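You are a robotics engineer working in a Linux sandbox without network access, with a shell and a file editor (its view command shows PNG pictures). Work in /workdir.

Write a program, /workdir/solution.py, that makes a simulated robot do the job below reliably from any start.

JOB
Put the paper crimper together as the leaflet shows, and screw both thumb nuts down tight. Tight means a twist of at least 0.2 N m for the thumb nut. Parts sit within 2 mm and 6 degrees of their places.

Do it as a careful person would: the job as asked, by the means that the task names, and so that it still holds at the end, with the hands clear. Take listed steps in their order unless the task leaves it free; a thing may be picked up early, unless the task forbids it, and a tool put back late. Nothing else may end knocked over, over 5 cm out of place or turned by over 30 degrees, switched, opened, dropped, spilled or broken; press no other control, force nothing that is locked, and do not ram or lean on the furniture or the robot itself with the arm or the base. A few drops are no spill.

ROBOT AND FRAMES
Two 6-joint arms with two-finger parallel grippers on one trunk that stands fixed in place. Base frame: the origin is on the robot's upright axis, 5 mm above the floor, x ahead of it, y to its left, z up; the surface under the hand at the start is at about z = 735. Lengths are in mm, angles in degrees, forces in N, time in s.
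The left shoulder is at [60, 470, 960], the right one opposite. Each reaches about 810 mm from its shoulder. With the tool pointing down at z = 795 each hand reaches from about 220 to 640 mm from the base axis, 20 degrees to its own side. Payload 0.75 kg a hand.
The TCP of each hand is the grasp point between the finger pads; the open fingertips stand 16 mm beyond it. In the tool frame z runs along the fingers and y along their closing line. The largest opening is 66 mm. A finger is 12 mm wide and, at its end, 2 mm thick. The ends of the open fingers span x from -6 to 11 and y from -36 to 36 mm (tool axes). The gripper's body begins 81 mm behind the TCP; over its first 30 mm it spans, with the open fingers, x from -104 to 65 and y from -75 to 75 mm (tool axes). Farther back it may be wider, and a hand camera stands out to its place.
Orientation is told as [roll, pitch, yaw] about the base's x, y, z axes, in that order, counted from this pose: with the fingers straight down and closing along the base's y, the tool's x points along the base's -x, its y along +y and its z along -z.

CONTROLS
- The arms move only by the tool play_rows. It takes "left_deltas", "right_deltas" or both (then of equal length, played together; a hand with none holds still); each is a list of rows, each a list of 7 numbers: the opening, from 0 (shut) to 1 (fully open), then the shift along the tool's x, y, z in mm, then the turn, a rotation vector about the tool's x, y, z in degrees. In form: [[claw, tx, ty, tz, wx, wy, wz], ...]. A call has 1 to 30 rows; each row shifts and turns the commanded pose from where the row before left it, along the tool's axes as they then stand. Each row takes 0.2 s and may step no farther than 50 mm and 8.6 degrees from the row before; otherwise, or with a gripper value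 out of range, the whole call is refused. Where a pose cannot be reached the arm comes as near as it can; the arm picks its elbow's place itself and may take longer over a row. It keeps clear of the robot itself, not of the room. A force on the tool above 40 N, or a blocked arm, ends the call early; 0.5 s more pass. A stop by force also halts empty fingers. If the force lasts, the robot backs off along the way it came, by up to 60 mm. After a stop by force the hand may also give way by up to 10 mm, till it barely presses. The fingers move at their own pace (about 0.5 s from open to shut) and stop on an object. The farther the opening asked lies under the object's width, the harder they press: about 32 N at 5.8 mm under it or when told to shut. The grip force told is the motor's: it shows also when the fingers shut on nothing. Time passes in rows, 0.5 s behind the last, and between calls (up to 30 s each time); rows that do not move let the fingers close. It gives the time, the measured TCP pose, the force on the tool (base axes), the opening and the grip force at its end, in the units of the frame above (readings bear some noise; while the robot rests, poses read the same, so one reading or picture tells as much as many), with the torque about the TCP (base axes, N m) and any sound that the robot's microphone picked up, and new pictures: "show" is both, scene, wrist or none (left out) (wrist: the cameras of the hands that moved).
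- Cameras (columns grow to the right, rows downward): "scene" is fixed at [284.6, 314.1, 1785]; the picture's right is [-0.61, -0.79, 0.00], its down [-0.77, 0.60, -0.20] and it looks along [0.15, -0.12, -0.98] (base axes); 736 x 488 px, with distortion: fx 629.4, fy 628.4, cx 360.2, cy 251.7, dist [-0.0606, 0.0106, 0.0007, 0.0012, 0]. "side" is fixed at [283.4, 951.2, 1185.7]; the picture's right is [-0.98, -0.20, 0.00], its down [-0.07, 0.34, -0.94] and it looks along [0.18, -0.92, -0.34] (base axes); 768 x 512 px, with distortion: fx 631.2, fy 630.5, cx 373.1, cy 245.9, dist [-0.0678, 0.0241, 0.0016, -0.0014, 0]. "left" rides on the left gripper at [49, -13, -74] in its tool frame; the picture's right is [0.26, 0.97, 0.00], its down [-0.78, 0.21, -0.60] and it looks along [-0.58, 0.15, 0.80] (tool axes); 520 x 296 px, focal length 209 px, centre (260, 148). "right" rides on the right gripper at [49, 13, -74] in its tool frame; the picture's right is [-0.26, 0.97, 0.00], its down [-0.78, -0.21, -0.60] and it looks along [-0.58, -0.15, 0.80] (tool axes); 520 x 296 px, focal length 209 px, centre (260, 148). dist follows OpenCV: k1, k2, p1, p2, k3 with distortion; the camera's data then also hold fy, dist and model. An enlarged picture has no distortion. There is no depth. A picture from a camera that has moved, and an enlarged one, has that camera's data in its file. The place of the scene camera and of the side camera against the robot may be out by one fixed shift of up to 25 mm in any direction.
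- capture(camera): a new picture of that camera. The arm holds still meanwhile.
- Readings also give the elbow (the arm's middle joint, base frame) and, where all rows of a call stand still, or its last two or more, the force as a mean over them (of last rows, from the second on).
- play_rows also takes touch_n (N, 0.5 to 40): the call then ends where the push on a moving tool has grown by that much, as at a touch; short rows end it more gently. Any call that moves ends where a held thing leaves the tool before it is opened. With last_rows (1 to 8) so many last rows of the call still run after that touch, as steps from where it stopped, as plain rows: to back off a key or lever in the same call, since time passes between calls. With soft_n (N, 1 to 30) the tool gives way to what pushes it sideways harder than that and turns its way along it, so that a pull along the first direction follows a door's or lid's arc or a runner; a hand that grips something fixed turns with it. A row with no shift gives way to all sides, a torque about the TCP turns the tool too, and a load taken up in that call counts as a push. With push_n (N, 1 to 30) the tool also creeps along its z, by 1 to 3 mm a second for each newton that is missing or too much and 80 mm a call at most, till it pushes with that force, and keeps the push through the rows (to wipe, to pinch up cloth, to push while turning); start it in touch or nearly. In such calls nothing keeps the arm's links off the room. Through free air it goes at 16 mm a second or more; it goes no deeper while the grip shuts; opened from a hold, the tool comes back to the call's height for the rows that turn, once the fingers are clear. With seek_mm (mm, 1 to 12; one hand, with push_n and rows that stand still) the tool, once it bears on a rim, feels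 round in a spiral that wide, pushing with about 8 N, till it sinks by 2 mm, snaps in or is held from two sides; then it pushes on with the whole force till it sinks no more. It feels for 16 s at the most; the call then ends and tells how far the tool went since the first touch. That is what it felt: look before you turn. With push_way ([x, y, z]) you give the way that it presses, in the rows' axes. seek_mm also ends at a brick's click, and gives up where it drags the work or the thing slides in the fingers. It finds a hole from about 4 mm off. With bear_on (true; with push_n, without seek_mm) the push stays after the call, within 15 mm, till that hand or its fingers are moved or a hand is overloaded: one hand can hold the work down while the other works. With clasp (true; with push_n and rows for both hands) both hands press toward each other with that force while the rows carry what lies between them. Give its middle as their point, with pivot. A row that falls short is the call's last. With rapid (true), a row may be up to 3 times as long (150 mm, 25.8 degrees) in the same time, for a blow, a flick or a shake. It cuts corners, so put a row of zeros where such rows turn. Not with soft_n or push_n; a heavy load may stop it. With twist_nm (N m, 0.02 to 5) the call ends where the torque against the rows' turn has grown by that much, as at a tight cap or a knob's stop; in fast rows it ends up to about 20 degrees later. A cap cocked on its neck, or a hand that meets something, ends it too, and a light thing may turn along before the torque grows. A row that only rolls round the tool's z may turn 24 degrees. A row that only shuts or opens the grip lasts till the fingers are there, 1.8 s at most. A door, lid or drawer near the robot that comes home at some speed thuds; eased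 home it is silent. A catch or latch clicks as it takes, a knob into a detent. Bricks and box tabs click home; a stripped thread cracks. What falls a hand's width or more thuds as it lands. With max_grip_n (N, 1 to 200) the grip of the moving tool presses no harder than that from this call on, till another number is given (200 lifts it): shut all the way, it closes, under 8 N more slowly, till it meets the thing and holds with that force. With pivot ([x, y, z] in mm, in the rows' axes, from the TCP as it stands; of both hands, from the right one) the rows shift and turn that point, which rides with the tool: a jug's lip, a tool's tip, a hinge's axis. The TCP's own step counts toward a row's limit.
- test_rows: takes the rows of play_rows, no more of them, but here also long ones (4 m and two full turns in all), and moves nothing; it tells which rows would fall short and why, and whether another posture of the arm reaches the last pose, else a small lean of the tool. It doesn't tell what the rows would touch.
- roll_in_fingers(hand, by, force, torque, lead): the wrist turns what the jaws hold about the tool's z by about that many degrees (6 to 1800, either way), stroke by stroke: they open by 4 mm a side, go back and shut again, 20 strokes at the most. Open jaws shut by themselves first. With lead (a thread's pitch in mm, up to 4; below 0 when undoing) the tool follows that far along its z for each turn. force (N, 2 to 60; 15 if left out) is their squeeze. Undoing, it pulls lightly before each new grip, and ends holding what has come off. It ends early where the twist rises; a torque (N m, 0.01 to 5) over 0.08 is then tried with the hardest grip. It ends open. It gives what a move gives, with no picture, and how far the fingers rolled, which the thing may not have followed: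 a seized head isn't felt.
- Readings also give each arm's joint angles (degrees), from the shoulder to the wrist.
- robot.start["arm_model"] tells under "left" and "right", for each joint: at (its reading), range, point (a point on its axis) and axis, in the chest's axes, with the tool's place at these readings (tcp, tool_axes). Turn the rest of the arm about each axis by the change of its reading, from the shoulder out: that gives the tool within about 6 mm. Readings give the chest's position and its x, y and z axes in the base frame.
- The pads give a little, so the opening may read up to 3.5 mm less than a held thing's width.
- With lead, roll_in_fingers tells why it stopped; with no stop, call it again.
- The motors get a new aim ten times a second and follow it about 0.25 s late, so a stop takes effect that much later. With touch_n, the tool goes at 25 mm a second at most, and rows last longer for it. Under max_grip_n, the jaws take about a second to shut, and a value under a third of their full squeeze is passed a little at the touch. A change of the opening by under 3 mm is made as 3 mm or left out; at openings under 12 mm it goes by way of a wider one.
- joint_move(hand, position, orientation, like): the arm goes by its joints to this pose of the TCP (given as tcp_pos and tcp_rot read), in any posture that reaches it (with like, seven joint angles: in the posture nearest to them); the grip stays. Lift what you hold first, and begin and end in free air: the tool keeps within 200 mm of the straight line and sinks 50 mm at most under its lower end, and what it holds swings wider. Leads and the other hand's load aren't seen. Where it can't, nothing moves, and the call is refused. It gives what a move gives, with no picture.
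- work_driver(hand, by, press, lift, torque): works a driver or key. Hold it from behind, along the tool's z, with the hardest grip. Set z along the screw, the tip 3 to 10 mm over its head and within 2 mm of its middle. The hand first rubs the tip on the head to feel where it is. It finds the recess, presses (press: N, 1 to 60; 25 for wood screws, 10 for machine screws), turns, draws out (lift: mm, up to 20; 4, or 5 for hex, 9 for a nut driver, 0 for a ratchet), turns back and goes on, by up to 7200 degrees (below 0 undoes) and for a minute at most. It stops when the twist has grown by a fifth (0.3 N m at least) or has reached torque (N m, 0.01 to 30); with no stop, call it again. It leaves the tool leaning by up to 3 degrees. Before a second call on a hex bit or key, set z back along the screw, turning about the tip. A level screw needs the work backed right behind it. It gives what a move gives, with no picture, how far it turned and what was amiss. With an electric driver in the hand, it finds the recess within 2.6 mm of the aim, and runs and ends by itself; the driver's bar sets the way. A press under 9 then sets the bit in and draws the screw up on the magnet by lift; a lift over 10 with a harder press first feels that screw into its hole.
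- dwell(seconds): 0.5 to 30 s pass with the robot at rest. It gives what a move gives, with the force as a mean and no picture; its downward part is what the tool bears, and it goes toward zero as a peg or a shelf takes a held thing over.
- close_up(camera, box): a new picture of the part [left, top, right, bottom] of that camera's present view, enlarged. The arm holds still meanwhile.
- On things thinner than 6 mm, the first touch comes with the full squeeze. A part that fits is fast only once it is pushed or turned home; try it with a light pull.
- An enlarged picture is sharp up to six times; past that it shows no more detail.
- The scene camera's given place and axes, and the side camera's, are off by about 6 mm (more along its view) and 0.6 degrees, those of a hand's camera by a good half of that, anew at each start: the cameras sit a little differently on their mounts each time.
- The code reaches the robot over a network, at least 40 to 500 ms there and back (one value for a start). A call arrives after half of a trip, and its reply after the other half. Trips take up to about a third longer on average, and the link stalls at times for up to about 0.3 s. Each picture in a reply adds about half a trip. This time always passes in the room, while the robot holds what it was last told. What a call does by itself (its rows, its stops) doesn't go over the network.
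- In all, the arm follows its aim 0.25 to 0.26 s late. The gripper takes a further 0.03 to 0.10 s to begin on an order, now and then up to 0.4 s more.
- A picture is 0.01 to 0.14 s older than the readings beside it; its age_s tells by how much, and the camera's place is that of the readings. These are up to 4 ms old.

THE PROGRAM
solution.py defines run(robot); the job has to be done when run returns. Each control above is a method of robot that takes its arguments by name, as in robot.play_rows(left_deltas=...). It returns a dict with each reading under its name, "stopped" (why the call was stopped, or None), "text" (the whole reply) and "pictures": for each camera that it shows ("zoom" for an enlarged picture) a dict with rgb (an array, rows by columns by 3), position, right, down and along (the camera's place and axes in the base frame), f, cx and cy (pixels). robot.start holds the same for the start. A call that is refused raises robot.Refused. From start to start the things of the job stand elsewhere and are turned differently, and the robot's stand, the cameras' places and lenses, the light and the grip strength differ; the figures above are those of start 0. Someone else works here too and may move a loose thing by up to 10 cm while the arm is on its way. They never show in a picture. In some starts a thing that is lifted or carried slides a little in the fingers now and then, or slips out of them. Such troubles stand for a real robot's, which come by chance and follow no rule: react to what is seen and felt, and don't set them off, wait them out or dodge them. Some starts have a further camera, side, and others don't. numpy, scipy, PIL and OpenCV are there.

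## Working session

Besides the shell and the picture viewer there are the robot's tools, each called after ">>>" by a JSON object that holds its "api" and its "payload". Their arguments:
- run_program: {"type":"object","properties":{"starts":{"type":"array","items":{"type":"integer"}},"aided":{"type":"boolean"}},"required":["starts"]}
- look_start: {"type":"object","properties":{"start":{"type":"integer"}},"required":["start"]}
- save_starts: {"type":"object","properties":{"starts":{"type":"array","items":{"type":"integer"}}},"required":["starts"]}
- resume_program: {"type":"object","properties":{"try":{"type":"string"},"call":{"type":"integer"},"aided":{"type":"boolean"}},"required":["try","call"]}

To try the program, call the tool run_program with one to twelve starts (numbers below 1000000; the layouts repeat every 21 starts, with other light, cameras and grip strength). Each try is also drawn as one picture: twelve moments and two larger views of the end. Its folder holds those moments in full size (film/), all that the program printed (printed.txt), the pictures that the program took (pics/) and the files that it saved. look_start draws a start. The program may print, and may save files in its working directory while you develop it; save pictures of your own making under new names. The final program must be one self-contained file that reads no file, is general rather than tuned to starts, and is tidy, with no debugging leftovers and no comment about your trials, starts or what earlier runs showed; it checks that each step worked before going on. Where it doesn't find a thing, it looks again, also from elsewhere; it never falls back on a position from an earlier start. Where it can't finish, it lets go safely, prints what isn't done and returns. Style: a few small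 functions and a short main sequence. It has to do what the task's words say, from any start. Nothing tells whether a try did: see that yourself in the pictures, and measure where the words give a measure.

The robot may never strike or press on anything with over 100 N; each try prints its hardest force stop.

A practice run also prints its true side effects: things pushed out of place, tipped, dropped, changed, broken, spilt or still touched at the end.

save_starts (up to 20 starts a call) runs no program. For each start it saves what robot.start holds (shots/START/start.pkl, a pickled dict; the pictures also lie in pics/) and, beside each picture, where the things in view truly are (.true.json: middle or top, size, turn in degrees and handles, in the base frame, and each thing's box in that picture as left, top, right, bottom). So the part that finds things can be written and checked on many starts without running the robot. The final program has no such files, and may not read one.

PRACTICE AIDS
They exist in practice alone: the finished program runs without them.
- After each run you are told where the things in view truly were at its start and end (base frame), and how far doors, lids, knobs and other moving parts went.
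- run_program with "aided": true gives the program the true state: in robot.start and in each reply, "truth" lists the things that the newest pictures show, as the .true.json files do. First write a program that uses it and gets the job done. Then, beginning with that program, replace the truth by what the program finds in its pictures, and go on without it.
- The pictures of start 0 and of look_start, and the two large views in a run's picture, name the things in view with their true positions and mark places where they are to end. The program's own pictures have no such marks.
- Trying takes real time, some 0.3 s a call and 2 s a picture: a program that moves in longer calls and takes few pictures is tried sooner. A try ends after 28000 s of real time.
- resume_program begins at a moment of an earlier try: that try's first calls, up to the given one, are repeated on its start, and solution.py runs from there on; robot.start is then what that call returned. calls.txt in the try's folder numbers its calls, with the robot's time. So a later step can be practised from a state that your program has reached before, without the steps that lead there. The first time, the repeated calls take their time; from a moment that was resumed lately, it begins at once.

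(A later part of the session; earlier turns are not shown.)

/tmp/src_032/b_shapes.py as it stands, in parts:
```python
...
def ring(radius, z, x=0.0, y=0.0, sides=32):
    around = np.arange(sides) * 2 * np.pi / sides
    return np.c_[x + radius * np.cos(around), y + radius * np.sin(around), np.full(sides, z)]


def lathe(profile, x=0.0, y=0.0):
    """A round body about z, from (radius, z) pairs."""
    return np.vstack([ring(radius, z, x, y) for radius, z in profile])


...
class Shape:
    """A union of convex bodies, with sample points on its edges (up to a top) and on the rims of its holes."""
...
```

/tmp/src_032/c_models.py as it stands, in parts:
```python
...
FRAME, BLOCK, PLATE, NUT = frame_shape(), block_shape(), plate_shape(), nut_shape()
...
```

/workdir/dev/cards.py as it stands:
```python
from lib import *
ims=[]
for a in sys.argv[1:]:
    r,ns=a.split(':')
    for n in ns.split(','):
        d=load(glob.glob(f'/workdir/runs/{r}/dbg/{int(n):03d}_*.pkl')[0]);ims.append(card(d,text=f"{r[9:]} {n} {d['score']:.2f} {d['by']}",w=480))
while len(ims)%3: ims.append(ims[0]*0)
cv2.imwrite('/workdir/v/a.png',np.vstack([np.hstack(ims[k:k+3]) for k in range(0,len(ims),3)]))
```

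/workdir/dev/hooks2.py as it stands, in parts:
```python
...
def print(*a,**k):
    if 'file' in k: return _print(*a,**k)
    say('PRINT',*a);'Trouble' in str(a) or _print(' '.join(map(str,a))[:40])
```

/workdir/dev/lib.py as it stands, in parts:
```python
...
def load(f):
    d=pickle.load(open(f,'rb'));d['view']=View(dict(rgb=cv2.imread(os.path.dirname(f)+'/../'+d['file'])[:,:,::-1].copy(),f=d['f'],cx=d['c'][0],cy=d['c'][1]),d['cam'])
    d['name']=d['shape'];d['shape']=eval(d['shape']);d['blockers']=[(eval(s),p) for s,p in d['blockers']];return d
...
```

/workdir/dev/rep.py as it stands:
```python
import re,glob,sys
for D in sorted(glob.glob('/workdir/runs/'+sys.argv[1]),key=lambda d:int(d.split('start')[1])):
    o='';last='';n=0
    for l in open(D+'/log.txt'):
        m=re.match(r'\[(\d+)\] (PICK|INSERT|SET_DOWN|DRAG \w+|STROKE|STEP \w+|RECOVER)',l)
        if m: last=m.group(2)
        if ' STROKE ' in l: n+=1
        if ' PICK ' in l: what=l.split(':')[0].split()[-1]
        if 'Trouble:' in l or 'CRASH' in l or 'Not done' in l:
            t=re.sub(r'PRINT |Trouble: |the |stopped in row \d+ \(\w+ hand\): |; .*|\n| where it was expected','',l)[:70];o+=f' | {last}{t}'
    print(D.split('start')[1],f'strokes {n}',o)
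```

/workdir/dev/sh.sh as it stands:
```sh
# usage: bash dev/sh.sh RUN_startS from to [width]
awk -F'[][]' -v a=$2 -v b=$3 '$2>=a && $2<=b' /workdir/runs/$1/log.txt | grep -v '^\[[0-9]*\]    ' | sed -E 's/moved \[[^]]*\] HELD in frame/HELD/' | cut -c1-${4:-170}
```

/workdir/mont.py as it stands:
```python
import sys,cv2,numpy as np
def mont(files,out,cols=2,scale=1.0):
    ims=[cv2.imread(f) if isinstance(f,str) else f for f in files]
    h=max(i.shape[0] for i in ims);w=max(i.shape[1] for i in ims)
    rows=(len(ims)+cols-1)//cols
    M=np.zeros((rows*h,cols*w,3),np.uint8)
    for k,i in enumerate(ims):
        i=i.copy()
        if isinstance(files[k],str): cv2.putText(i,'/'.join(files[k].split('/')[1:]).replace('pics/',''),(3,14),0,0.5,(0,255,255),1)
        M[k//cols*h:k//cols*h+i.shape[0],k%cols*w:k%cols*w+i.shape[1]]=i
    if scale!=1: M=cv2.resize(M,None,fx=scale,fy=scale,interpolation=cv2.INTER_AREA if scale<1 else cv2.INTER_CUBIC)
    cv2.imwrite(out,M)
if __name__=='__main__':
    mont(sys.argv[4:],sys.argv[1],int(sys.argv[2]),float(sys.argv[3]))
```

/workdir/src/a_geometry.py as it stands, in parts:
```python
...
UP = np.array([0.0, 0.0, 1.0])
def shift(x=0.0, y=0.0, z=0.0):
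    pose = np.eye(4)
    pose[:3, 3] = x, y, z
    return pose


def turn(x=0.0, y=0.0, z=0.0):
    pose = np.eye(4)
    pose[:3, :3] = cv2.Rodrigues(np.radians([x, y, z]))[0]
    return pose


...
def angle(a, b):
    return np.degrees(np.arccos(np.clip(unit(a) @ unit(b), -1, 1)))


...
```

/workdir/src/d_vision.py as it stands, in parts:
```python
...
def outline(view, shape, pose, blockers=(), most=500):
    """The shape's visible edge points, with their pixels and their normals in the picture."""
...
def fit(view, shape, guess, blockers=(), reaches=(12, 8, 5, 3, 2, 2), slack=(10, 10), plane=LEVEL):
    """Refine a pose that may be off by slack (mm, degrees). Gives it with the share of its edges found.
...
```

>>> {"api": "run_program", "payload": {"starts": [123,124,126,127,128,129,131,134,135,136,138,143], "aided": true}}

```text
start 123: the program ran to its end; ended at 1542 s after 958 calls; force stops 0; side effects: none; picture: runs/034_start123/film.png
truly, at the start (base frame, mm): crimper frame middle [546.0, 234.0, 793.0], turned -77.0 degrees; drive roller middle [600.0, 42.0, 766.0], turned 98.0 degrees; upper roller middle [535.0, 40.0, 766.0], turned -73.0 degrees; bearing block middle [445.0, -292.0, 742.0], turned 81.0 degrees; bearing block middle [515.0, -136.0, 750.0], turned -119.0 degrees; top plate middle [469.0, 22.0, 758.0], turned -79.0 degrees; thumb nut middle [401.0, -144.0, 742.0], turned -67.0 degrees; thumb nut middle [614.0, -227.0, 742.0], turned -160.0 degrees; crimper parts board middle [553.0, -28.0, 754.0], turned -79.0 degrees; crimper leaflet middle [786.0, 182.0, 867.0], turned -85.0 degrees
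truly, at the end (base frame, mm): crimper frame middle [514.0, 269.0, 793.0], turned -80.0 degrees; drive roller middle [516.0, 259.0, 781.0], turned -170.0 degrees; upper roller middle [513.0, 269.0, 810.0], turned -170.0 degrees; bearing block middle [507.0, 309.0, 823.0], turned -80.0 degrees; bearing block middle [521.0, 231.0, 823.0], turned 100.0 degrees; top plate middle [513.0, 270.0, 836.0], turned -80.0 degrees; thumb nut middle [539.0, 233.0, 848.0], turned -24.0 degrees; thumb nut middle [488.0, 306.0, 848.0], turned -73.0 degrees
A thumb nut is down, with 0.41 N m at th
A thumb nut is down, with 0.38 N m at th
The crimper is assembled and both thumb

start 124: the program ran to its end; ended at 1425 s after 848 calls; force stops 0; side effects: none; picture: runs/034_start124/film.png
truly, at the start (base frame, mm): crimper frame middle [489.0, 323.0, 794.0], turned -101.0 degrees; drive roller middle [584.0, 88.0, 767.0], turned 88.0 degrees; upper roller middle [519.0, 96.0, 767.0], turned -84.0 degrees; bearing block middle [642.0, 164.0, 744.0], turned 120.0 degrees; bearing block middle [301.0, 107.0, 743.0], turned -166.0 degrees; top plate middle [451.0, 88.0, 759.0], turned -87.0 degrees; thumb nut middle [486.0, -12.0, 751.0], turned 160.0 degrees; thumb nut middle [283.0, 56.0, 743.0], turned 166.0 degrees; crimper parts board middle [527.0, 26.0, 754.0], turned -87.0 degrees
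truly, at the end (base frame, mm): crimper frame middle [489.0, 323.0, 794.0], turned -101.0 degrees; drive roller middle [487.0, 313.0, 782.0], turned 169.0 degrees; upper roller middle [489.0, 323.0, 811.0], turned 169.0 degrees; bearing block middle [481.0, 285.0, 824.0], turned 79.0 degrees; bearing block middle [497.0, 362.0, 824.0], turned -101.0 degrees; top plate middle [488.0, 324.0, 837.0], turned -101.0 degrees; thumb nut middle [500.0, 280.0, 849.0], turned 165.0 degrees; thumb nut middle [478.0, 366.0, 849.0], turned -172.0 degrees
A thumb nut is down, with 0.32 N m at th
A thumb nut is down, with 0.31 N m at th
The crimper is assembled and both thumb

start 126: the program ran to its end; ended at 1493 s after 923 calls; force stops 0; side effects: none; picture: runs/034_start126/film.png
truly, at the start (base frame, mm): crimper frame middle [562.0, 289.0, 795.0], turned -94.0 degrees; drive roller middle [565.0, 66.0, 768.0], turned 87.0 degrees; upper roller middle [500.0, 76.0, 768.0], turned -84.0 degrees; bearing block middle [497.0, -111.0, 752.0], turned -7.0 degrees; bearing block middle [472.0, -68.0, 752.0], turned -72.0 degrees; top plate middle [432.0, 70.0, 760.0], turned -90.0 degrees; thumb nut middle [315.0, 104.0, 744.0], turned -107.0 degrees; thumb nut middle [344.0, -187.0, 744.0], turned -148.0 degrees; crimper parts board middle [506.0, 6.0, 756.0], turned -90.0 degrees
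truly, at the end (base frame, mm): crimper frame middle [550.0, 310.0, 795.0], turned -94.0 degrees; drive roller middle [549.0, 300.0, 783.0], turned 176.0 degrees; upper roller middle [550.0, 310.0, 813.0], turned 176.0 degrees; bearing block middle [553.0, 350.0, 826.0], turned 86.0 degrees; bearing block middle [547.0, 270.0, 826.0], turned 86.0 degrees; top plate middle [550.0, 310.0, 838.0], turned -95.0 degrees; thumb nut middle [566.0, 269.0, 850.0], turned -101.0 degrees; thumb nut middle [534.0, 351.0, 850.0], turned -76.0 degrees
A thumb nut is down, with 0.36 N m at th
A thumb nut is down, with 0.38 N m at th
The crimper is assembled and both thumb

start 127: the program ran to its end; ended at 1806 s after 1099 calls; force stops 0; side effects: none; picture: runs/034_start127/film.png
truly, at the start (base frame, mm): crimper frame middle [566.0, 90.0, 803.0], turned -77.0 degrees; drive roller middle [569.0, -154.0, 776.0], turned 86.0 degrees; upper roller middle [504.0, -142.0, 776.0], turned -93.0 degrees; bearing block middle [363.0, -290.0, 752.0], turned -177.0 degrees; bearing block middle [491.0, -258.0, 760.0], turned 39.0 degrees; top plate middle [436.0, -146.0, 768.0], turned -91.0 degrees; thumb nut middle [499.0, -324.0, 760.0], turned 5.0 degrees; thumb nut middle [341.0, -163.0, 752.0], turned 40.0 degrees; crimper parts board middle [508.0, -212.0, 764.0], turned -91.0 degrees
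truly, at the end (base frame, mm): crimper frame middle [483.0, 216.0, 803.0], turned -81.0 degrees; drive roller middle [484.0, 206.0, 791.0], turned -171.0 degrees; upper roller middle [483.0, 216.0, 820.0], turned -171.0 degrees; bearing block middle [476.0, 255.0, 833.0], turned -81.0 degrees; bearing block middle [489.0, 177.0, 833.0], turned -81.0 degrees; top plate middle [482.0, 216.0, 846.0], turned -81.0 degrees; thumb nut middle [458.0, 253.0, 858.0], turned 96.0 degrees; thumb nut middle [508.0, 179.0, 858.0], turned 58.0 degrees; crimper parts board middle [508.0, -195.0, 764.0], turned -92.0 degrees
A thumb nut is down, with 0.41 N m at th
A thumb nut is down, with 0.37 N m at th
The crimper is assembled and both thumb

start 128: the program ran to its end; ended at 1598 s after 823 calls; force stops 0; side effects: none; picture: runs/034_start128/film.png
truly, at the start (base frame, mm): crimper frame middle [543.0, 294.0, 806.0], turned -116.0 degrees; drive roller middle [583.0, 78.0, 779.0], turned 90.0 degrees; upper roller middle [517.0, 85.0, 779.0], turned -88.0 degrees; bearing block middle [471.0, -113.0, 763.0], turned 106.0 degrees; bearing block middle [467.0, 159.0, 757.0], turned -16.0 degrees; top plate middle [450.0, 75.0, 771.0], turned -86.0 degrees; thumb nut middle [480.0, -185.0, 755.0], turned -153.0 degrees; thumb nut middle [303.0, -14.0, 755.0], turned 113.0 degrees; crimper parts board middle [526.0, 15.0, 767.0], turned -86.0 degrees
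truly, at the end (base frame, mm): crimper frame middle [543.0, 294.0, 806.0], turned -116.0 degrees; drive roller middle [538.0, 284.0, 794.0], turned 154.0 degrees; upper roller middle [542.0, 294.0, 824.0], turned -26.0 degrees; bearing block middle [560.0, 330.0, 837.0], turned -116.0 degrees; bearing block middle [525.0, 258.0, 837.0], turned 64.0 degrees; top plate middle [542.0, 294.0, 849.0], turned 64.0 degrees; thumb nut middle [320.0, 80.0, 755.0], turned 134.0 degrees; thumb nut middle [543.0, 250.0, 861.0], turned 145.0 degrees
A thumb nut is down, with 0.44 N m at th
Not done: screw the second thumb nut dow

start 129: the program ran to its end; ended at 1828 s after 892 calls; force stops 0; side effects: none; picture: runs/034_start129/film.png
truly, at the start (base frame, mm): crimper frame middle [489.0, 314.0, 804.0], turned -77.0 degrees; drive roller middle [544.0, 117.0, 777.0], turned 102.0 degrees; upper roller middle [478.0, 115.0, 777.0], turned -86.0 degrees; bearing block middle [591.0, 119.0, 761.0], turned -178.0 degrees; bearing block middle [561.0, -156.0, 753.0], turned -40.0 degrees; top plate middle [412.0, 97.0, 769.0], turned -79.0 degrees; thumb nut middle [439.0, -158.0, 753.0], turned 33.0 degrees; thumb nut middle [567.0, 22.0, 761.0], turned -113.0 degrees; crimper parts board middle [496.0, 47.0, 764.0], turned -79.0 degrees
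truly, at the end (base frame, mm): crimper frame middle [489.0, 314.0, 804.0], turned -77.0 degrees; drive roller middle [491.0, 304.0, 792.0], turned -167.0 degrees; upper roller middle [490.0, 314.0, 821.0], turned -167.0 degrees; bearing block middle [498.0, 275.0, 834.0], turned -77.0 degrees; bearing block middle [480.0, 353.0, 834.0], turned 103.0 degrees; top plate middle [489.0, 314.0, 847.0], turned -77.0 degrees; thumb nut middle [462.0, 349.0, 859.0], turned 107.0 degrees; thumb nut middle [517.0, 279.0, 859.0], turned 105.0 degrees
A thumb nut is down, with 0.31 N m at th
A thumb nut is down, with 0.34 N m at th
The crimper is assembled and both thumb

start 131: the program ran to its end; ended at 1483 s after 926 calls; force stops 0; side effects: none; picture: runs/034_start131/film.png
truly, at the start (base frame, mm): crimper frame middle [455.0, 252.0, 800.0], turned -67.0 degrees; drive roller middle [562.0, 43.0, 773.0], turned 97.0 degrees; upper roller middle [496.0, 43.0, 773.0], turned -78.0 degrees; bearing block middle [509.0, -235.0, 749.0], turned 153.0 degrees; bearing block middle [302.0, -220.0, 749.0], turned -154.0 degrees; top plate middle [430.0, 28.0, 765.0], turned -81.0 degrees; thumb nut middle [565.0, -117.0, 757.0], turned 110.0 degrees; thumb nut middle [502.0, -95.0, 757.0], turned -179.0 degrees; crimper parts board middle [512.0, -25.0, 760.0], turned -81.0 degrees
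truly, at the end (base frame, mm): crimper frame middle [455.0, 252.0, 800.0], turned -67.0 degrees; drive roller middle [459.0, 243.0, 788.0], turned -157.0 degrees; upper roller middle [455.0, 253.0, 817.0], turned -157.0 degrees; bearing block middle [470.0, 216.0, 830.0], turned -67.0 degrees; bearing block middle [440.0, 289.0, 830.0], turned -67.0 degrees; top plate middle [456.0, 252.0, 843.0], turned -67.0 degrees; thumb nut middle [422.0, 282.0, 855.0], turned -165.0 degrees; thumb nut middle [488.0, 223.0, 855.0], turned -127.0 degrees
A thumb nut is down, with 0.34 N m at th
A thumb nut is down, with 0.35 N m at th
The crimper is assembled and both thumb

start 134: the program ran to its end; ended at 1669 s after 1045 calls; force stops 0; side effects: none; picture: runs/034_start134/film.png
truly, at the start (base frame, mm): crimper frame middle [556.0, 181.0, 803.0], turned -57.0 degrees; drive roller middle [612.0, -57.0, 776.0], turned 92.0 degrees; upper roller middle [547.0, -51.0, 776.0], turned -90.0 degrees; bearing block middle [394.0, -17.0, 752.0], turned -83.0 degrees; bearing block middle [690.0, -183.0, 754.0], turned 94.0 degrees; top plate middle [479.0, -61.0, 768.0], turned -86.0 degrees; thumb nut middle [569.0, -176.0, 760.0], turned 120.0 degrees; thumb nut middle [265.0, -90.0, 752.0], turned 34.0 degrees; crimper parts board middle [557.0, -121.0, 764.0], turned -86.0 degrees
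truly, at the end (base frame, mm): crimper frame middle [493.0, 216.0, 803.0], turned -58.0 degrees; drive roller middle [498.0, 207.0, 791.0], turned -149.0 degrees; upper roller middle [492.0, 217.0, 820.0], turned -149.0 degrees; bearing block middle [514.0, 182.0, 833.0], turned -59.0 degrees; bearing block middle [472.0, 250.0, 833.0], turned 121.0 degrees; top plate middle [492.0, 215.0, 846.0], turned -59.0 degrees; thumb nut middle [530.0, 192.0, 858.0], turned 178.0 degrees; thumb nut middle [456.0, 240.0, 858.0], turned -173.0 degrees
A thumb nut is down, with 0.38 N m at th
A thumb nut is down, with 0.39 N m at th
The crimper is assembled and both thumb

start 135: the program ran to its end; ended at 1475 s after 920 calls; force stops 0; side effects: none; picture: runs/034_start135/film.png
truly, at the start (base frame, mm): crimper frame middle [534.0, 260.0, 789.0], turned -94.0 degrees; drive roller middle [594.0, 80.0, 762.0], turned 95.0 degrees; upper roller middle [528.0, 82.0, 762.0], turned -86.0 degrees; bearing block middle [638.0, -46.0, 746.0], turned 63.0 degrees; bearing block middle [436.0, -107.0, 741.0], turned 36.0 degrees; top plate middle [461.0, 69.0, 754.0], turned -83.0 degrees; thumb nut middle [548.0, -167.0, 738.0], turned 178.0 degrees; thumb nut middle [384.0, 105.0, 738.0], turned -142.0 degrees; crimper parts board middle [542.0, 14.0, 750.0], turned -83.0 degrees
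truly, at the end (base frame, mm): crimper frame middle [532.0, 260.0, 789.0], turned -94.0 degrees; drive roller middle [531.0, 250.0, 777.0], turned -4.0 degrees; upper roller middle [533.0, 260.0, 807.0], turned 176.0 degrees; bearing block middle [530.0, 220.0, 820.0], turned -94.0 degrees; bearing block middle [535.0, 299.0, 820.0], turned 86.0 degrees; top plate middle [532.0, 260.0, 832.0], turned -94.0 degrees; thumb nut middle [516.0, 301.0, 844.0], turned -121.0 degrees; thumb nut middle [549.0, 218.0, 844.0], turned -145.0 degrees
A thumb nut is down, with 0.35 N m at th
A thumb nut is down, with 0.41 N m at th
The crimper is assembled and both thumb

start 136: the program ran to its end; ended at 1597 s after 903 calls; force stops 0; side effects: none; picture: runs/034_start136/film.png
truly, at the start (base frame, mm): crimper frame middle [547.0, 261.0, 795.0], turned -100.0 degrees; drive roller middle [605.0, 78.0, 768.0], turned 89.0 degrees; upper roller middle [539.0, 86.0, 768.0], turned -84.0 degrees; bearing block middle [592.0, -104.0, 752.0], turned -111.0 degrees; bearing block middle [295.0, 90.0, 744.0], turned 66.0 degrees; top plate middle [471.0, 79.0, 760.0], turned -88.0 degrees; thumb nut middle [499.0, -194.0, 744.0], turned -180.0 degrees; thumb nut middle [452.0, -175.0, 744.0], turned -20.0 degrees; crimper parts board middle [546.0, 16.0, 756.0], turned -88.0 degrees
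truly, at the end (base frame, mm): crimper frame middle [546.0, 261.0, 795.0], turned -100.0 degrees; drive roller middle [544.0, 251.0, 783.0], turned 170.0 degrees; upper roller middle [546.0, 261.0, 812.0], turned 170.0 degrees; bearing block middle [552.0, 300.0, 826.0], turned 80.0 degrees; bearing block middle [539.0, 222.0, 826.0], turned 80.0 degrees; top plate middle [546.0, 261.0, 838.0], turned -100.0 degrees; thumb nut middle [534.0, 304.0, 850.0], turned -106.0 degrees; thumb nut middle [558.0, 219.0, 850.0], turned 47.0 degrees
A thumb nut is down, with 0.33 N m at th
A thumb nut is down, with 0.36 N m at th
The crimper is assembled and both thumb

start 138: the program ran to its end; ended at 1628 s after 952 calls; force stops 0; side effects: none; picture: runs/034_start138/film.png
truly, at the start (base frame, mm): crimper frame middle [564.0, 242.0, 791.0], turned -87.0 degrees; drive roller middle [589.0, 40.0, 764.0], turned 95.0 degrees; upper roller middle [523.0, 42.0, 764.0], turned -86.0 degrees; bearing block middle [605.0, -47.0, 748.0], turned -57.0 degrees; bearing block middle [425.0, -123.0, 740.0], turned 104.0 degrees; top plate middle [456.0, 28.0, 756.0], turned -83.0 degrees; thumb nut middle [345.0, -219.0, 740.0], turned -143.0 degrees; thumb nut middle [477.0, -256.0, 740.0], turned 18.0 degrees; crimper parts board middle [537.0, -27.0, 751.0], turned -83.0 degrees
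truly, at the end (base frame, mm): crimper frame middle [529.0, 288.0, 791.0], turned -87.0 degrees; drive roller middle [529.0, 278.0, 779.0], turned -177.0 degrees; upper roller middle [529.0, 288.0, 808.0], turned -177.0 degrees; bearing block middle [531.0, 248.0, 821.0], turned 93.0 degrees; bearing block middle [527.0, 328.0, 821.0], turned -87.0 degrees; top plate middle [528.0, 288.0, 834.0], turned -87.0 degrees; thumb nut middle [508.0, 326.0, 846.0], turned -115.0 degrees; thumb nut middle [550.0, 249.0, 846.0], turned 47.0 degrees
A thumb nut is down, with 0.40 N m at th
A thumb nut is down, with 0.47 N m at th
The crimper is assembled and both thumb

start 143: the program ran to its end; ended at 1685 s after 989 calls; force stops 0; side effects: none; picture: runs/034_start143/film.png
truly, at the start (base frame, mm): crimper frame middle [520.0, 250.0, 799.0], turned -79.0 degrees; drive roller middle [622.0, 32.0, 772.0], turned 83.0 degrees; upper roller middle [558.0, 47.0, 772.0], turned -97.0 degrees; bearing block middle [649.0, -178.0, 749.0], turned 70.0 degrees; bearing block middle [381.0, 47.0, 748.0], turned -100.0 degrees; top plate middle [490.0, 47.0, 764.0], turned -94.0 degrees; thumb nut middle [535.0, -248.0, 748.0], turned 58.0 degrees; thumb nut middle [477.0, -245.0, 748.0], turned -51.0 degrees; crimper parts board middle [558.0, -23.0, 759.0], turned -94.0 degrees
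truly, at the end (base frame, mm): crimper frame middle [519.0, 250.0, 799.0], turned -79.0 degrees; drive roller middle [521.0, 240.0, 787.0], turned -169.0 degrees; upper roller middle [519.0, 249.0, 816.0], turned -169.0 degrees; bearing block middle [511.0, 289.0, 829.0], turned -79.0 degrees; bearing block middle [526.0, 210.0, 829.0], turned -79.0 degrees; top plate middle [519.0, 250.0, 842.0], turned -79.0 degrees; thumb nut middle [545.0, 214.0, 854.0], turned 60.0 degrees; thumb nut middle [492.0, 285.0, 854.0], turned 11.0 degrees
A thumb nut is down, with 0.36 N m at th
A thumb nut is down, with 0.32 N m at th
The crimper is assembled and both thumb
```

```bash
cd /workdir; python dev/rep.py '034*' | cut -c1-700; grep -n "STEP fasten" runs/034_start128/log.txt; bash dev/sh.sh 034_start128 560 700 | cut -c1-150 | head -50
```

```text
123 strokes 18 
124 strokes 19 
126 strokes 18 
127 strokes 18  | PICK[290] left arm stopped: held thing left tool
128 strokes 9  | PICK[119] left arm stopped: held thing left tool | PICK[596] right arm stopped: held thing left tool | RECOVER[609] thumb nut is not | SET_DOWN[649] no hand can take thumb nut | RECOVER[659] no hand can take thumb nut | SET_DOWN[786] thumb nut cannot be brought into a good grip | RECOVER[796] no hand can take thumb nut | RECOVER[806] no hand can take thumb nut | RECOVER[816] no hand can take thumb nut | RECOVER[823] Not done: screw second thumb nut down, put parts board back
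129 strokes 19 
131 strokes 18  | PICK[206] bearing block is not
134 strokes 18  | PICK[411] bearing block is not | SET_DOWN[446] left arm cannot make a move: it found no way there
135 strokes 18  | INSERT[146] left arm stopped: held thing left tool | STEP fit_part[257] no hand can take bearing block
136 strokes 19 
138 strokes 18  | PICK[688] right arm stopped: held thing left tool
143 strokes 18  | PICK[290] bearing block is not
115:[356] STEP fasten  t 584.4
159:[581] STEP fasten  t 1009.5
[561]   grip_nut nut d209 0.85 moved [-0.1  0.  -0.1 -0.1  0.  -0.2] in frame [ 39.3  19.6 115.1] yaw 167.0 tilt 0.7
[569] STROKE 3 30 33 35 38 37 grip 33.0
[570]   grip_nut nut d210 0.84 moved [-0.  -0.3 -0.1  0.  -0.1  0.5] in frame [ 39.4  19.9 115. ] yaw 167.4 tilt 0.6
[576] STROKE 3 42 44 47 grip 33.1
[580]   sight_frame frame d211 0.84 moved [-0.3 -0.2  0.9 -0.2 -0.1  0. ] 
[581]   screw_down nut d212 0.88 moved [-0.1  0.4  0.1  0.3 -0.2  0.2] in frame [ 39.8  19.4 114.2] yaw 167.6 tilt 0.2
[581] PRINT A thumb nut is down, with 0.44 N m at the wrist.
[581] STEP fasten  t 1009.5
[586]   examine nut d214 0.77 moved [ 4.2  1.5  0.5  0.5  0.6 -1.1] 
[586] PICK thumb nut: [ 482.4 -183.   755.5] yaw -1.1 tilt 0.8 err [2.4 2.  0.5] true yaw -153.0 tilt 0 | right lean 1 w 26 cost 0 final False t 1020.
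[590]   take_hold nut d215 0.78 moved [-0.8 -0.2 -0.6 -0.7 -0.2  0.1] 
[593]   take_hold nut d216 0.84 moved [ 0.1 -0.1 -0.5  0.3  0.   0.1] 
[596] play_rows STOP stopped in row 9 (right hand): the held thing left the tool; the commanded pose is now the measured one | right joints allow a tu
[596] PRINT Trouble: the right arm stopped: stopped in row 9 (right hand): the held thing left the tool; the commanded pose is now the measured one
[596] RECOVER  t 1040.3
[606] search scene 2.1s
[609]   sight FAILED thumb nut dbg 223 0.56
[609] PRINT Trouble: the thumb nut is not where it was expected
[609] RECOVER  t 1060.2
[616] search scene 2.2s
[619]   examine nut d230 0.76 moved [  2.4   3.6  -1.6 178.4  17.4  -0.2] 
[619] PICK thumb nut: [ 453.1 -133.1  757.5] yaw -83.8 tilt 154.5 err [ 0.1  1.9 -2.5] true yaw -163.0 tilt 155 | right lean 5 w 26 cost 5 final False
[624]   take_hold nut d231 0.70 moved [-0.1 -1.3 -1.2 -0.1  0.5  0.5] 
[628]   take_hold nut d232 0.77 moved [ 0.2 -0.2 -0.1  0.3  0.2  0.2] 
[636] SET_DOWN [320.  -10.  759.4] yaw -117.8 tilt 154.5 t 1123.4
[640]   check_hold nut d234 0.77 moved [ 1.3 -0.   3.1  0.7  0.5 -0.3] 
[649]   examine nut d236 0.65 moved [-3.6  3.1  8.3 12.8 23.1 62.1] 
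[649] PRINT Trouble: no hand can take the thumb nut
[649] RECOVER  t 1149.9
[656] search scene 2.2s
[659]   examine nut d243 0.68 moved [ 1.3  0.1 -7.3  0.5  0.5 -0.2] 
[659] PRINT Trouble: no hand can take the thumb nut
[659] RECOVER  t 1194.2
[666] search scene 2.3s
[669]   examine nut d250 0.68 moved [ 1.2  0.5 -7.1  0.8  0.4 -0.1] 
[669] PICK thumb nut: [320.4  -1.5 748. ] yaw -1.0 tilt 0.9 err [-0.6  1.5 -7. ] true yaw 164.0 tilt 180 | left lean 4 w 26 cost 9 final False t 1215.
[673]   take_hold nut d251 0.69 moved [-0.1 -0.2  0.  -0.4 -0.1 -0.1] 
[676]   take_hold nut d252 0.76 moved [ 0.4  0.2 -0.3  0.   0.2 -0.7] 
[680] SET_DOWN [320.  80. 755.] yaw -0.0 tilt 0.0 t 1239.7
[684]   check_hold nut d254 0.79 moved [-0.   0.   0.3  0.6 -0.1 -0.3] 
[692]   examine nut d256 0.68 moved [-0.8  1.4 -6.8  0.3  0.4  0.3] 
[692] PICK thumb nut: [317.4  83.  748.3] yaw 0.3 tilt 0.9 err [-0.6  3.  -9.7] true yaw 166.0 tilt 179 | left lean 4 w 26 cost 5 final False t 1262.7
[696]   take_hold nut d257 0.72 moved [ 0.4 -0.1  0.2  0.1 -0.4 -0. ] 
[699]   take_hold nut d258 0.76 moved [-0.2  0.2  0.2 -0.1  0.1  1.1] 
```

```bash
cd /workdir/dev; python cards.py 034_start128:222,223,229,235,236,242,243,251,252;  cd ..; bash dev/sh.sh 034_start135 125 175 | cut -c1-250; bash dev/sh.sh 034_start135 250 285 | cut -c1-200; bash dev/sh.sh 034_start134 430 470 | cut -c1-200
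```

```text
[132]   examine roller d69 0.53 moved [-1.  -2.3  0.1 -0.   0.  -0.6] 
[132] PICK drive roller: [344.7 260.9 746.6] yaw -90.3 tilt 4.0 err [-0.4 -0.5 -0.6] true yaw -150.0 tilt 86 | left lean 4 w 30 cost 1 final True t 170.2
[136]   take_hold roller d70 0.54 moved [ 0.8  0.1 -0.1 -0.   0.  -0.1] 
[139]   take_hold roller d71 0.58 moved [-0.1  0.2  0.   0.   0.   0.2] 
[144] INSERT open 28.5 slip [ 1.4  0.   0.3  0.  -0.3  0. ] t 191.8
[145]   check_hold roller d73 0.61 moved [-1.   0.  -0.1 -0.   0.3  0. ] 
[146] play_rows STOP stopped in row 10 (left hand): the held thing left the tool; the commanded pose is now the measured one | left joints allow a turn about the tool's z
[146] PRINT Trouble: the left arm stopped: stopped in row 10 (left hand): the held thing left the tool; the commanded pose is now the measured one
[146] RECOVER  t 194.8
[170] search scene 9.1s
[173]   examine roller d95 0.58 moved [ 0.8 -0.4 -0.1  0.   0.   0.5] 
[173] PICK drive roller: [335.5 318.9 746.6] yaw -86.1 tilt 4.0 err [ 1.3 -0.5 -0.6] true yaw -8.0 tilt 86 | left lean 4 w 30 cost 1 final True t 217.0
[252]   check_seat roller d125 0.63 moved [-2.1 -0.2 -0.  -0.   0.  -0.1] in frame [-2.1 -0.2 77. ] yaw -0.1 tilt 15.0
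[252] STEP fit_part bearing block t 343.3
[257]   examine block d127 0.92 moved [ 1.1  0.1 -2.4 -0.1  0.2  0.3] 
[257] PRINT Trouble: no hand can take the bearing block
[257] RECOVER  t 352.7
[274] search scene 6.7s
[277]   examine block d144 0.92 moved [ 0.7 -0.8 -2.3 -0.2  0.3 -0.2] 
[277] PICK bearing block: [635.3 -48.9 743.5] yaw 62.9 tilt 0.3 err [-1.7 -3.9 -2.5] true yaw 64.0 tilt 0 | right lean 40 w 29 cost 49 final False t 372.7
[281]   take_hold block d145 0.90 moved [-0.4  0.4 -0.   0.   0.1 -0.1] 
[284]   take_hold block d146 0.84 moved [ 0.1  0.   0.2 -0.1 -0.  -0.1] 
[431]   examine block d208 0.82 moved [-1.4  0.  -0.3 -0.5  0.2  0.2] 
[431] PICK bearing block: [304.1 -62.2 755.9] yaw 150.8 tilt 89.8 err [0.1 3.8 0.9] true yaw 150.0 tilt 90 | left lean 40 w 20 cost 19 final False t 647.2
[435]   take_hold block d209 0.76 moved [ 0.5 -0.1 -0.4  0.5 -0.  -0.3] 
[438]   take_hold block d210 0.72 moved [-0.   0.3 -0.1 -0.2 -0.   0.4] 
[445] SET_DOWN [320.   20.  752.8] yaw -30.0 tilt 0.0 t 675.5
[446] PRINT Trouble: the left arm cannot make a move: it found no way there; nothing moved
[446] RECOVER  t 678.6
[456] search scene 3.1s
[456] SET_DOWN [320.   20.  752.8] yaw -30.0 tilt 0.4 t 681.2
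[459]   check_hold block d221 0.79 moved [ 0.   0.6 -0.1 -0.2  0.  -0.4] 
[467]   examine block d223 0.86 moved [-0.2  1.1 -0.6  0.8 -0.1  0.3] 
[467] PICK bearing block: [321.4  20.2 752.2] yaw -29.7 tilt 0.4 err [-1.6  4.2  0.2] true yaw -31.0 tilt 0 | left lean 0 w 20 cost 1 final True t 708.8
```

View /workdir/v/a.png

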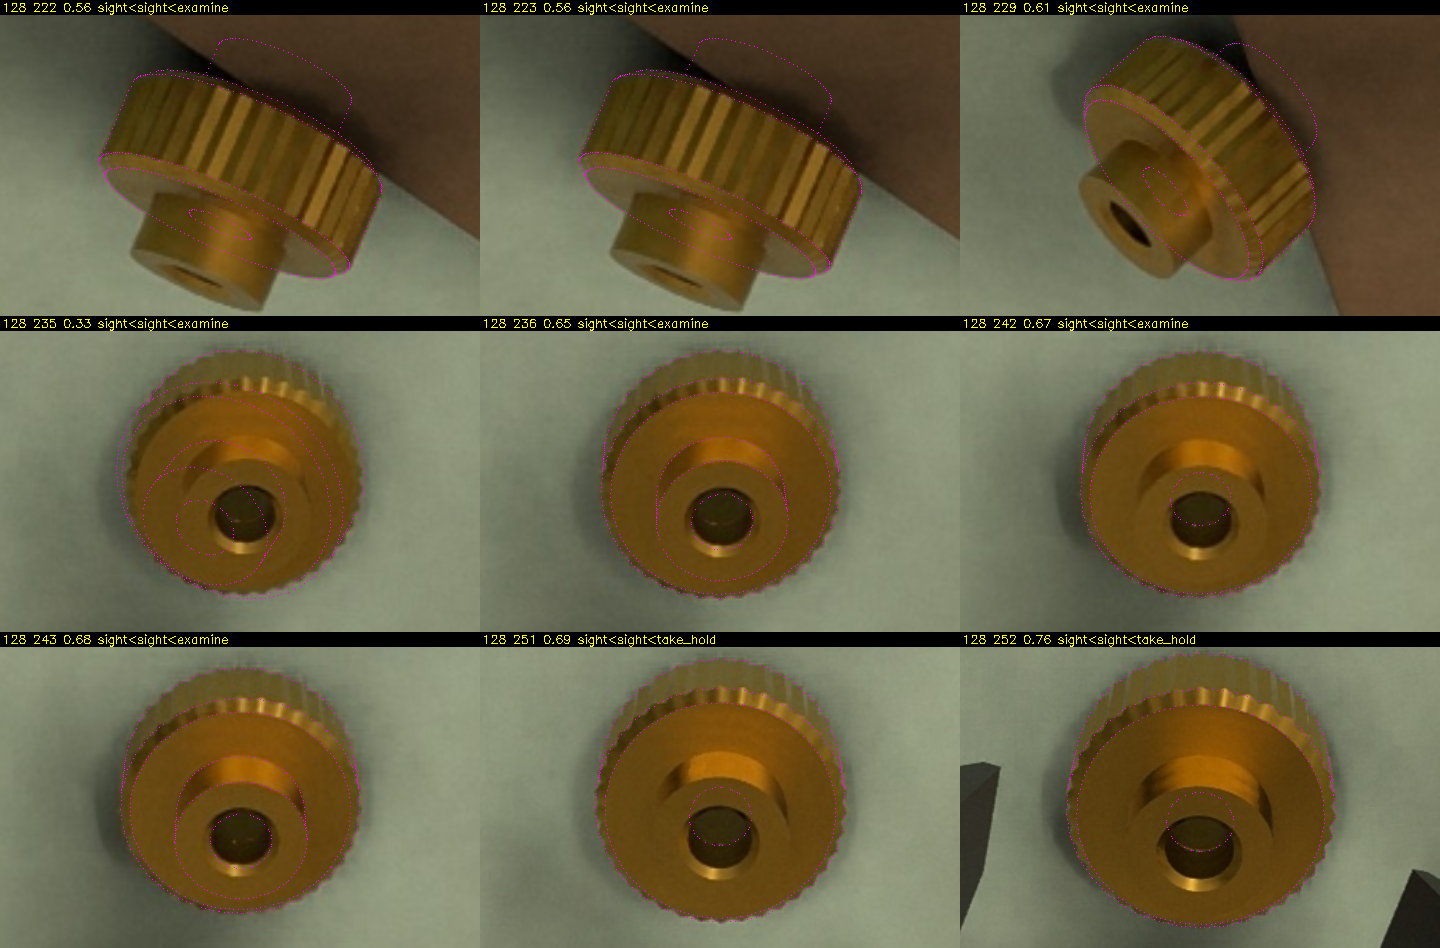

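```bash
cd /workdir/dev; nproc; cat > amb.py <<'E'
from lib import *
from multiprocessing import Pool
cv2.setNumThreads(1)
def nut2(r=4.1,dz=.85):
    bodies = [lathe([(12.03, 8), (13.1, 7), (13.1, -1), (12.03, -2)]), lathe([(7, -2), (7, -8)])]
    return Shape(bodies, 0.5, [(ring(q, 8*s), UP*s) for q in (3.25,r) for s in (1,-1)], rough=0.25)
N2=nut2()
def job(f):
    d=pickle.load(open(f,'rb'))
    if not d.get('by','').endswith('examine') or len(d['guesses'])<5 or not d['truth']: return
    T=[t for t in d['truth'] if t['name'].endswith('nut') and norm(np.array(t['centre'])-d['pose'][:3,3])<20]
    if not T: return
    d=load(f);t=T[0];v=d['view'];out=[]
    for S in (NUT,N2):
        p=d['pose'];q=p@shift(z=3)@turn(x=180)@shift(z=-3);r=[]
        for g in sorted((p,q),key=lambda g:abs(angle(g[:3,2],UP)-t['tilt'])):
            g,s=fit(v,S,g,d['blockers']);r+=[s,len(outline(v,S,g,d['blockers'],9999)[0])]
        out.append(r)
    return f[14:],t['tilt'],angle(d['pose'][:3,2],UP),np.array(out)
if __name__=='__main__':
    R=[r for r in Pool(8).map(job,[f for p in('025','026','027','03') for f in glob.glob(f'/workdir/runs/{p}*/dbg/*NUT.pkl')],20) if r]
    print(len(R))
    def m(o): return [o[0]-o[2],(o[0]-.3)*o[1]/max((o[2]-.3)*o[3],1)]
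    for f,t,a,o in sorted(R,key=lambda r:r[1]):
        if t>20: print(f[:-8],t,round(a),o[0,::2],np.array(m(o[0])),'|',o[1,::2],np.array(m(o[1])))
    U=np.array([[o[0,0]]+m(o[0])+[o[1,0]]+m(o[1]) for f,t,a,o in R if t<=20]);print(len(U),U.min(0),np.median(U,0))
E
OMP_NUM_THREADS=1 python amb.py; python cards.py 034_start128:210,214,216
```

```text
2multiprocessing.pool.RemoteTraceback: 
"""
Traceback (most recent call last):
  File "/workdir/dev/amb.py", line 10, in job
    if not d.get('by','').endswith('examine') or len(d['guesses'])<5 or not d['truth']: return
                                                                            ~^^^^^^^^^
KeyError: 'truth'
"""

The above exception was the direct cause of the following exception:

Traceback (most recent call last):
  File "/workdir/dev/amb.py", line 21, in <module>
    R=[r for r in Pool(8).map(job,[f for p in('025','026','027','03') for f in glob.glob(f'/workdir/runs/{p}*/dbg/*NUT.pkl')],20) if r]
                  ~~~~~~~~~~~^^^^^^^^^^^^^^^^^^^^^^^^^^^^^^^^^^^^^^^^^^^^^^^^^^^^^^^^^^^^^^^^^^^^^^^^^^^^^^^^^^^^^^^^^^^^^^^^^^^^
KeyError: 'truth'
```

View /workdir/v/a.png

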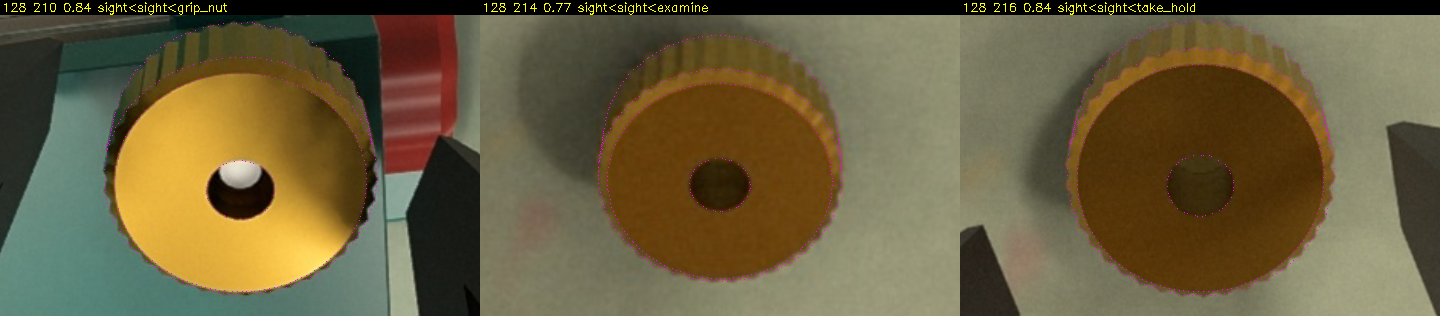

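```bash
cd /workdir/dev; sed -i "s/not d\['truth'\]/not d.get('truth')/; s/\[(ring(q, 8\*s), UP\*s) for q in (3.25,r) for s in (1,-1)\]/[(ring(3.25,8),UP),(ring(3.25,-8),-UP),(ring(r,-8),-UP)]/; s/Pool(8)/Pool(2)/" amb.py; OMP_NUM_THREADS=1 python amb.py
```

```text
160
027_start100/dbg/357 47 48 [0.72 0.49] [0.23 1.8 ] | [0.72 0.47] [0.24 1.79]
032_start121/dbg/258 50 51 [0.74 0.49] [0.25 1.88] | [0.74 0.47] [0.26 1.89]
032_start111/dbg/180 51 51 [0.79 0.67] [0.11 1.28] | [0.79 0.67] [0.11 1.28]
032_start111/dbg/186 90 89 [0.48 0.69] [-0.21  0.51] | [0.43 0.69] [-0.26  0.4 ]
032_start112/dbg/248 90 90 [0.66 0.54] [0.12 1.71] | [0.68 0.54] [0.14 1.98]
034_start128/dbg/230 155 155 [0.72 0.58] [0.14 1.73] | [0.72 0.58] [0.13 1.85]
034_start128/dbg/223 155 25 [0.72 0.56] [0.16 1.81] | [0.69 0.56] [0.13 1.86]
032_start112/dbg/242 170 180 [0.68 0.64] [0.03 1.49] | [0.69 0.64] [0.05 1.68]
034_start128/dbg/256 179 180 [0.67 0.64] [0.03 1.46] | [0.69 0.64] [0.04 1.63]
034_start128/dbg/268 179 180 [0.68 0.65] [0.04 1.47] | [0.68 0.65] [0.03 1.58]
032_start113/dbg/366 179 1 [0.65 0.66] [-0.01  1.29] | [0.65 0.66] [-0.01  1.41]
032_start112/dbg/218 180 177 [0.61 0.61] [0.   1.35] | [0.62 0.61] [0.02 1.53]
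032_start112/dbg/225 180 176 [0.59 0.61] [-0.02  1.27] | [0.6  0.61] [-0.    1.45]
032_start112/dbg/236 180 179 [0.65 0.62] [0.03 1.47] | [0.68 0.62] [0.06 1.74]
034_start128/dbg/243 180 180 [0.68 0.66] [0.02 1.42] | [0.68 0.66] [0.03 1.57]
034_start128/dbg/292 180 1 [0.64 0.67] [-0.02  1.25] | [0.66 0.67] [-0.    1.42]
034_start128/dbg/299 180 180 [0.68 0.65] [0.03 1.45] | [0.69 0.65] [0.04 1.63]
034_start128/dbg/262 180 180 [0.68 0.65] [0.03 1.45] | [0.7  0.65] [0.05 1.68]
034_start128/dbg/274 180 1 [0.66 0.65] [0.01 1.35] | [0.66 0.65] [0.01 1.48]
034_start128/dbg/250 180 179 [0.68 0.65] [0.03 1.47] | [0.69 0.65] [0.04 1.63]
034_start128/dbg/285 180 1 [0.64 0.64] [0.   1.33] | [0.65 0.64] [0.01 1.48]
034_start128/dbg/236 180 179 [0.65 0.63] [0.02 1.42] | [0.66 0.63] [0.03 1.61]
032_start113/dbg/352 180 1 [0.65 0.66] [-0.01  1.28] | [0.65 0.66] [-0.01  1.42]
032_start113/dbg/334 180 1 [0.6  0.64] [-0.04  1.19] | [0.63 0.64] [-0.01  1.4 ]
032_start113/dbg/360 180 1 [0.66 0.67] [-0.01  1.31] | [0.67 0.67] [0.   1.46]
032_start113/dbg/328 180 1 [0.66 0.67] [-0.01  1.31] | [0.66 0.67] [-0.01  1.43]
032_start113/dbg/346 180 1 [0.67 0.68] [-0.01  1.29] | [0.67 0.68] [-0.02  1.4 ]
032_start113/dbg/372 180 179 [0.68 0.68] [-0.    1.33] | [0.69 0.68] [0.01 1.49]
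032_start113/dbg/340 180 1 [0.62 0.64] [-0.01  1.28] | [0.65 0.64] [0.01 1.49]
131 [0.65 0.15 1.16 0.65 0.18 1.15] [0.73 0.2  1.41 0.73 0.23 1.54]
```

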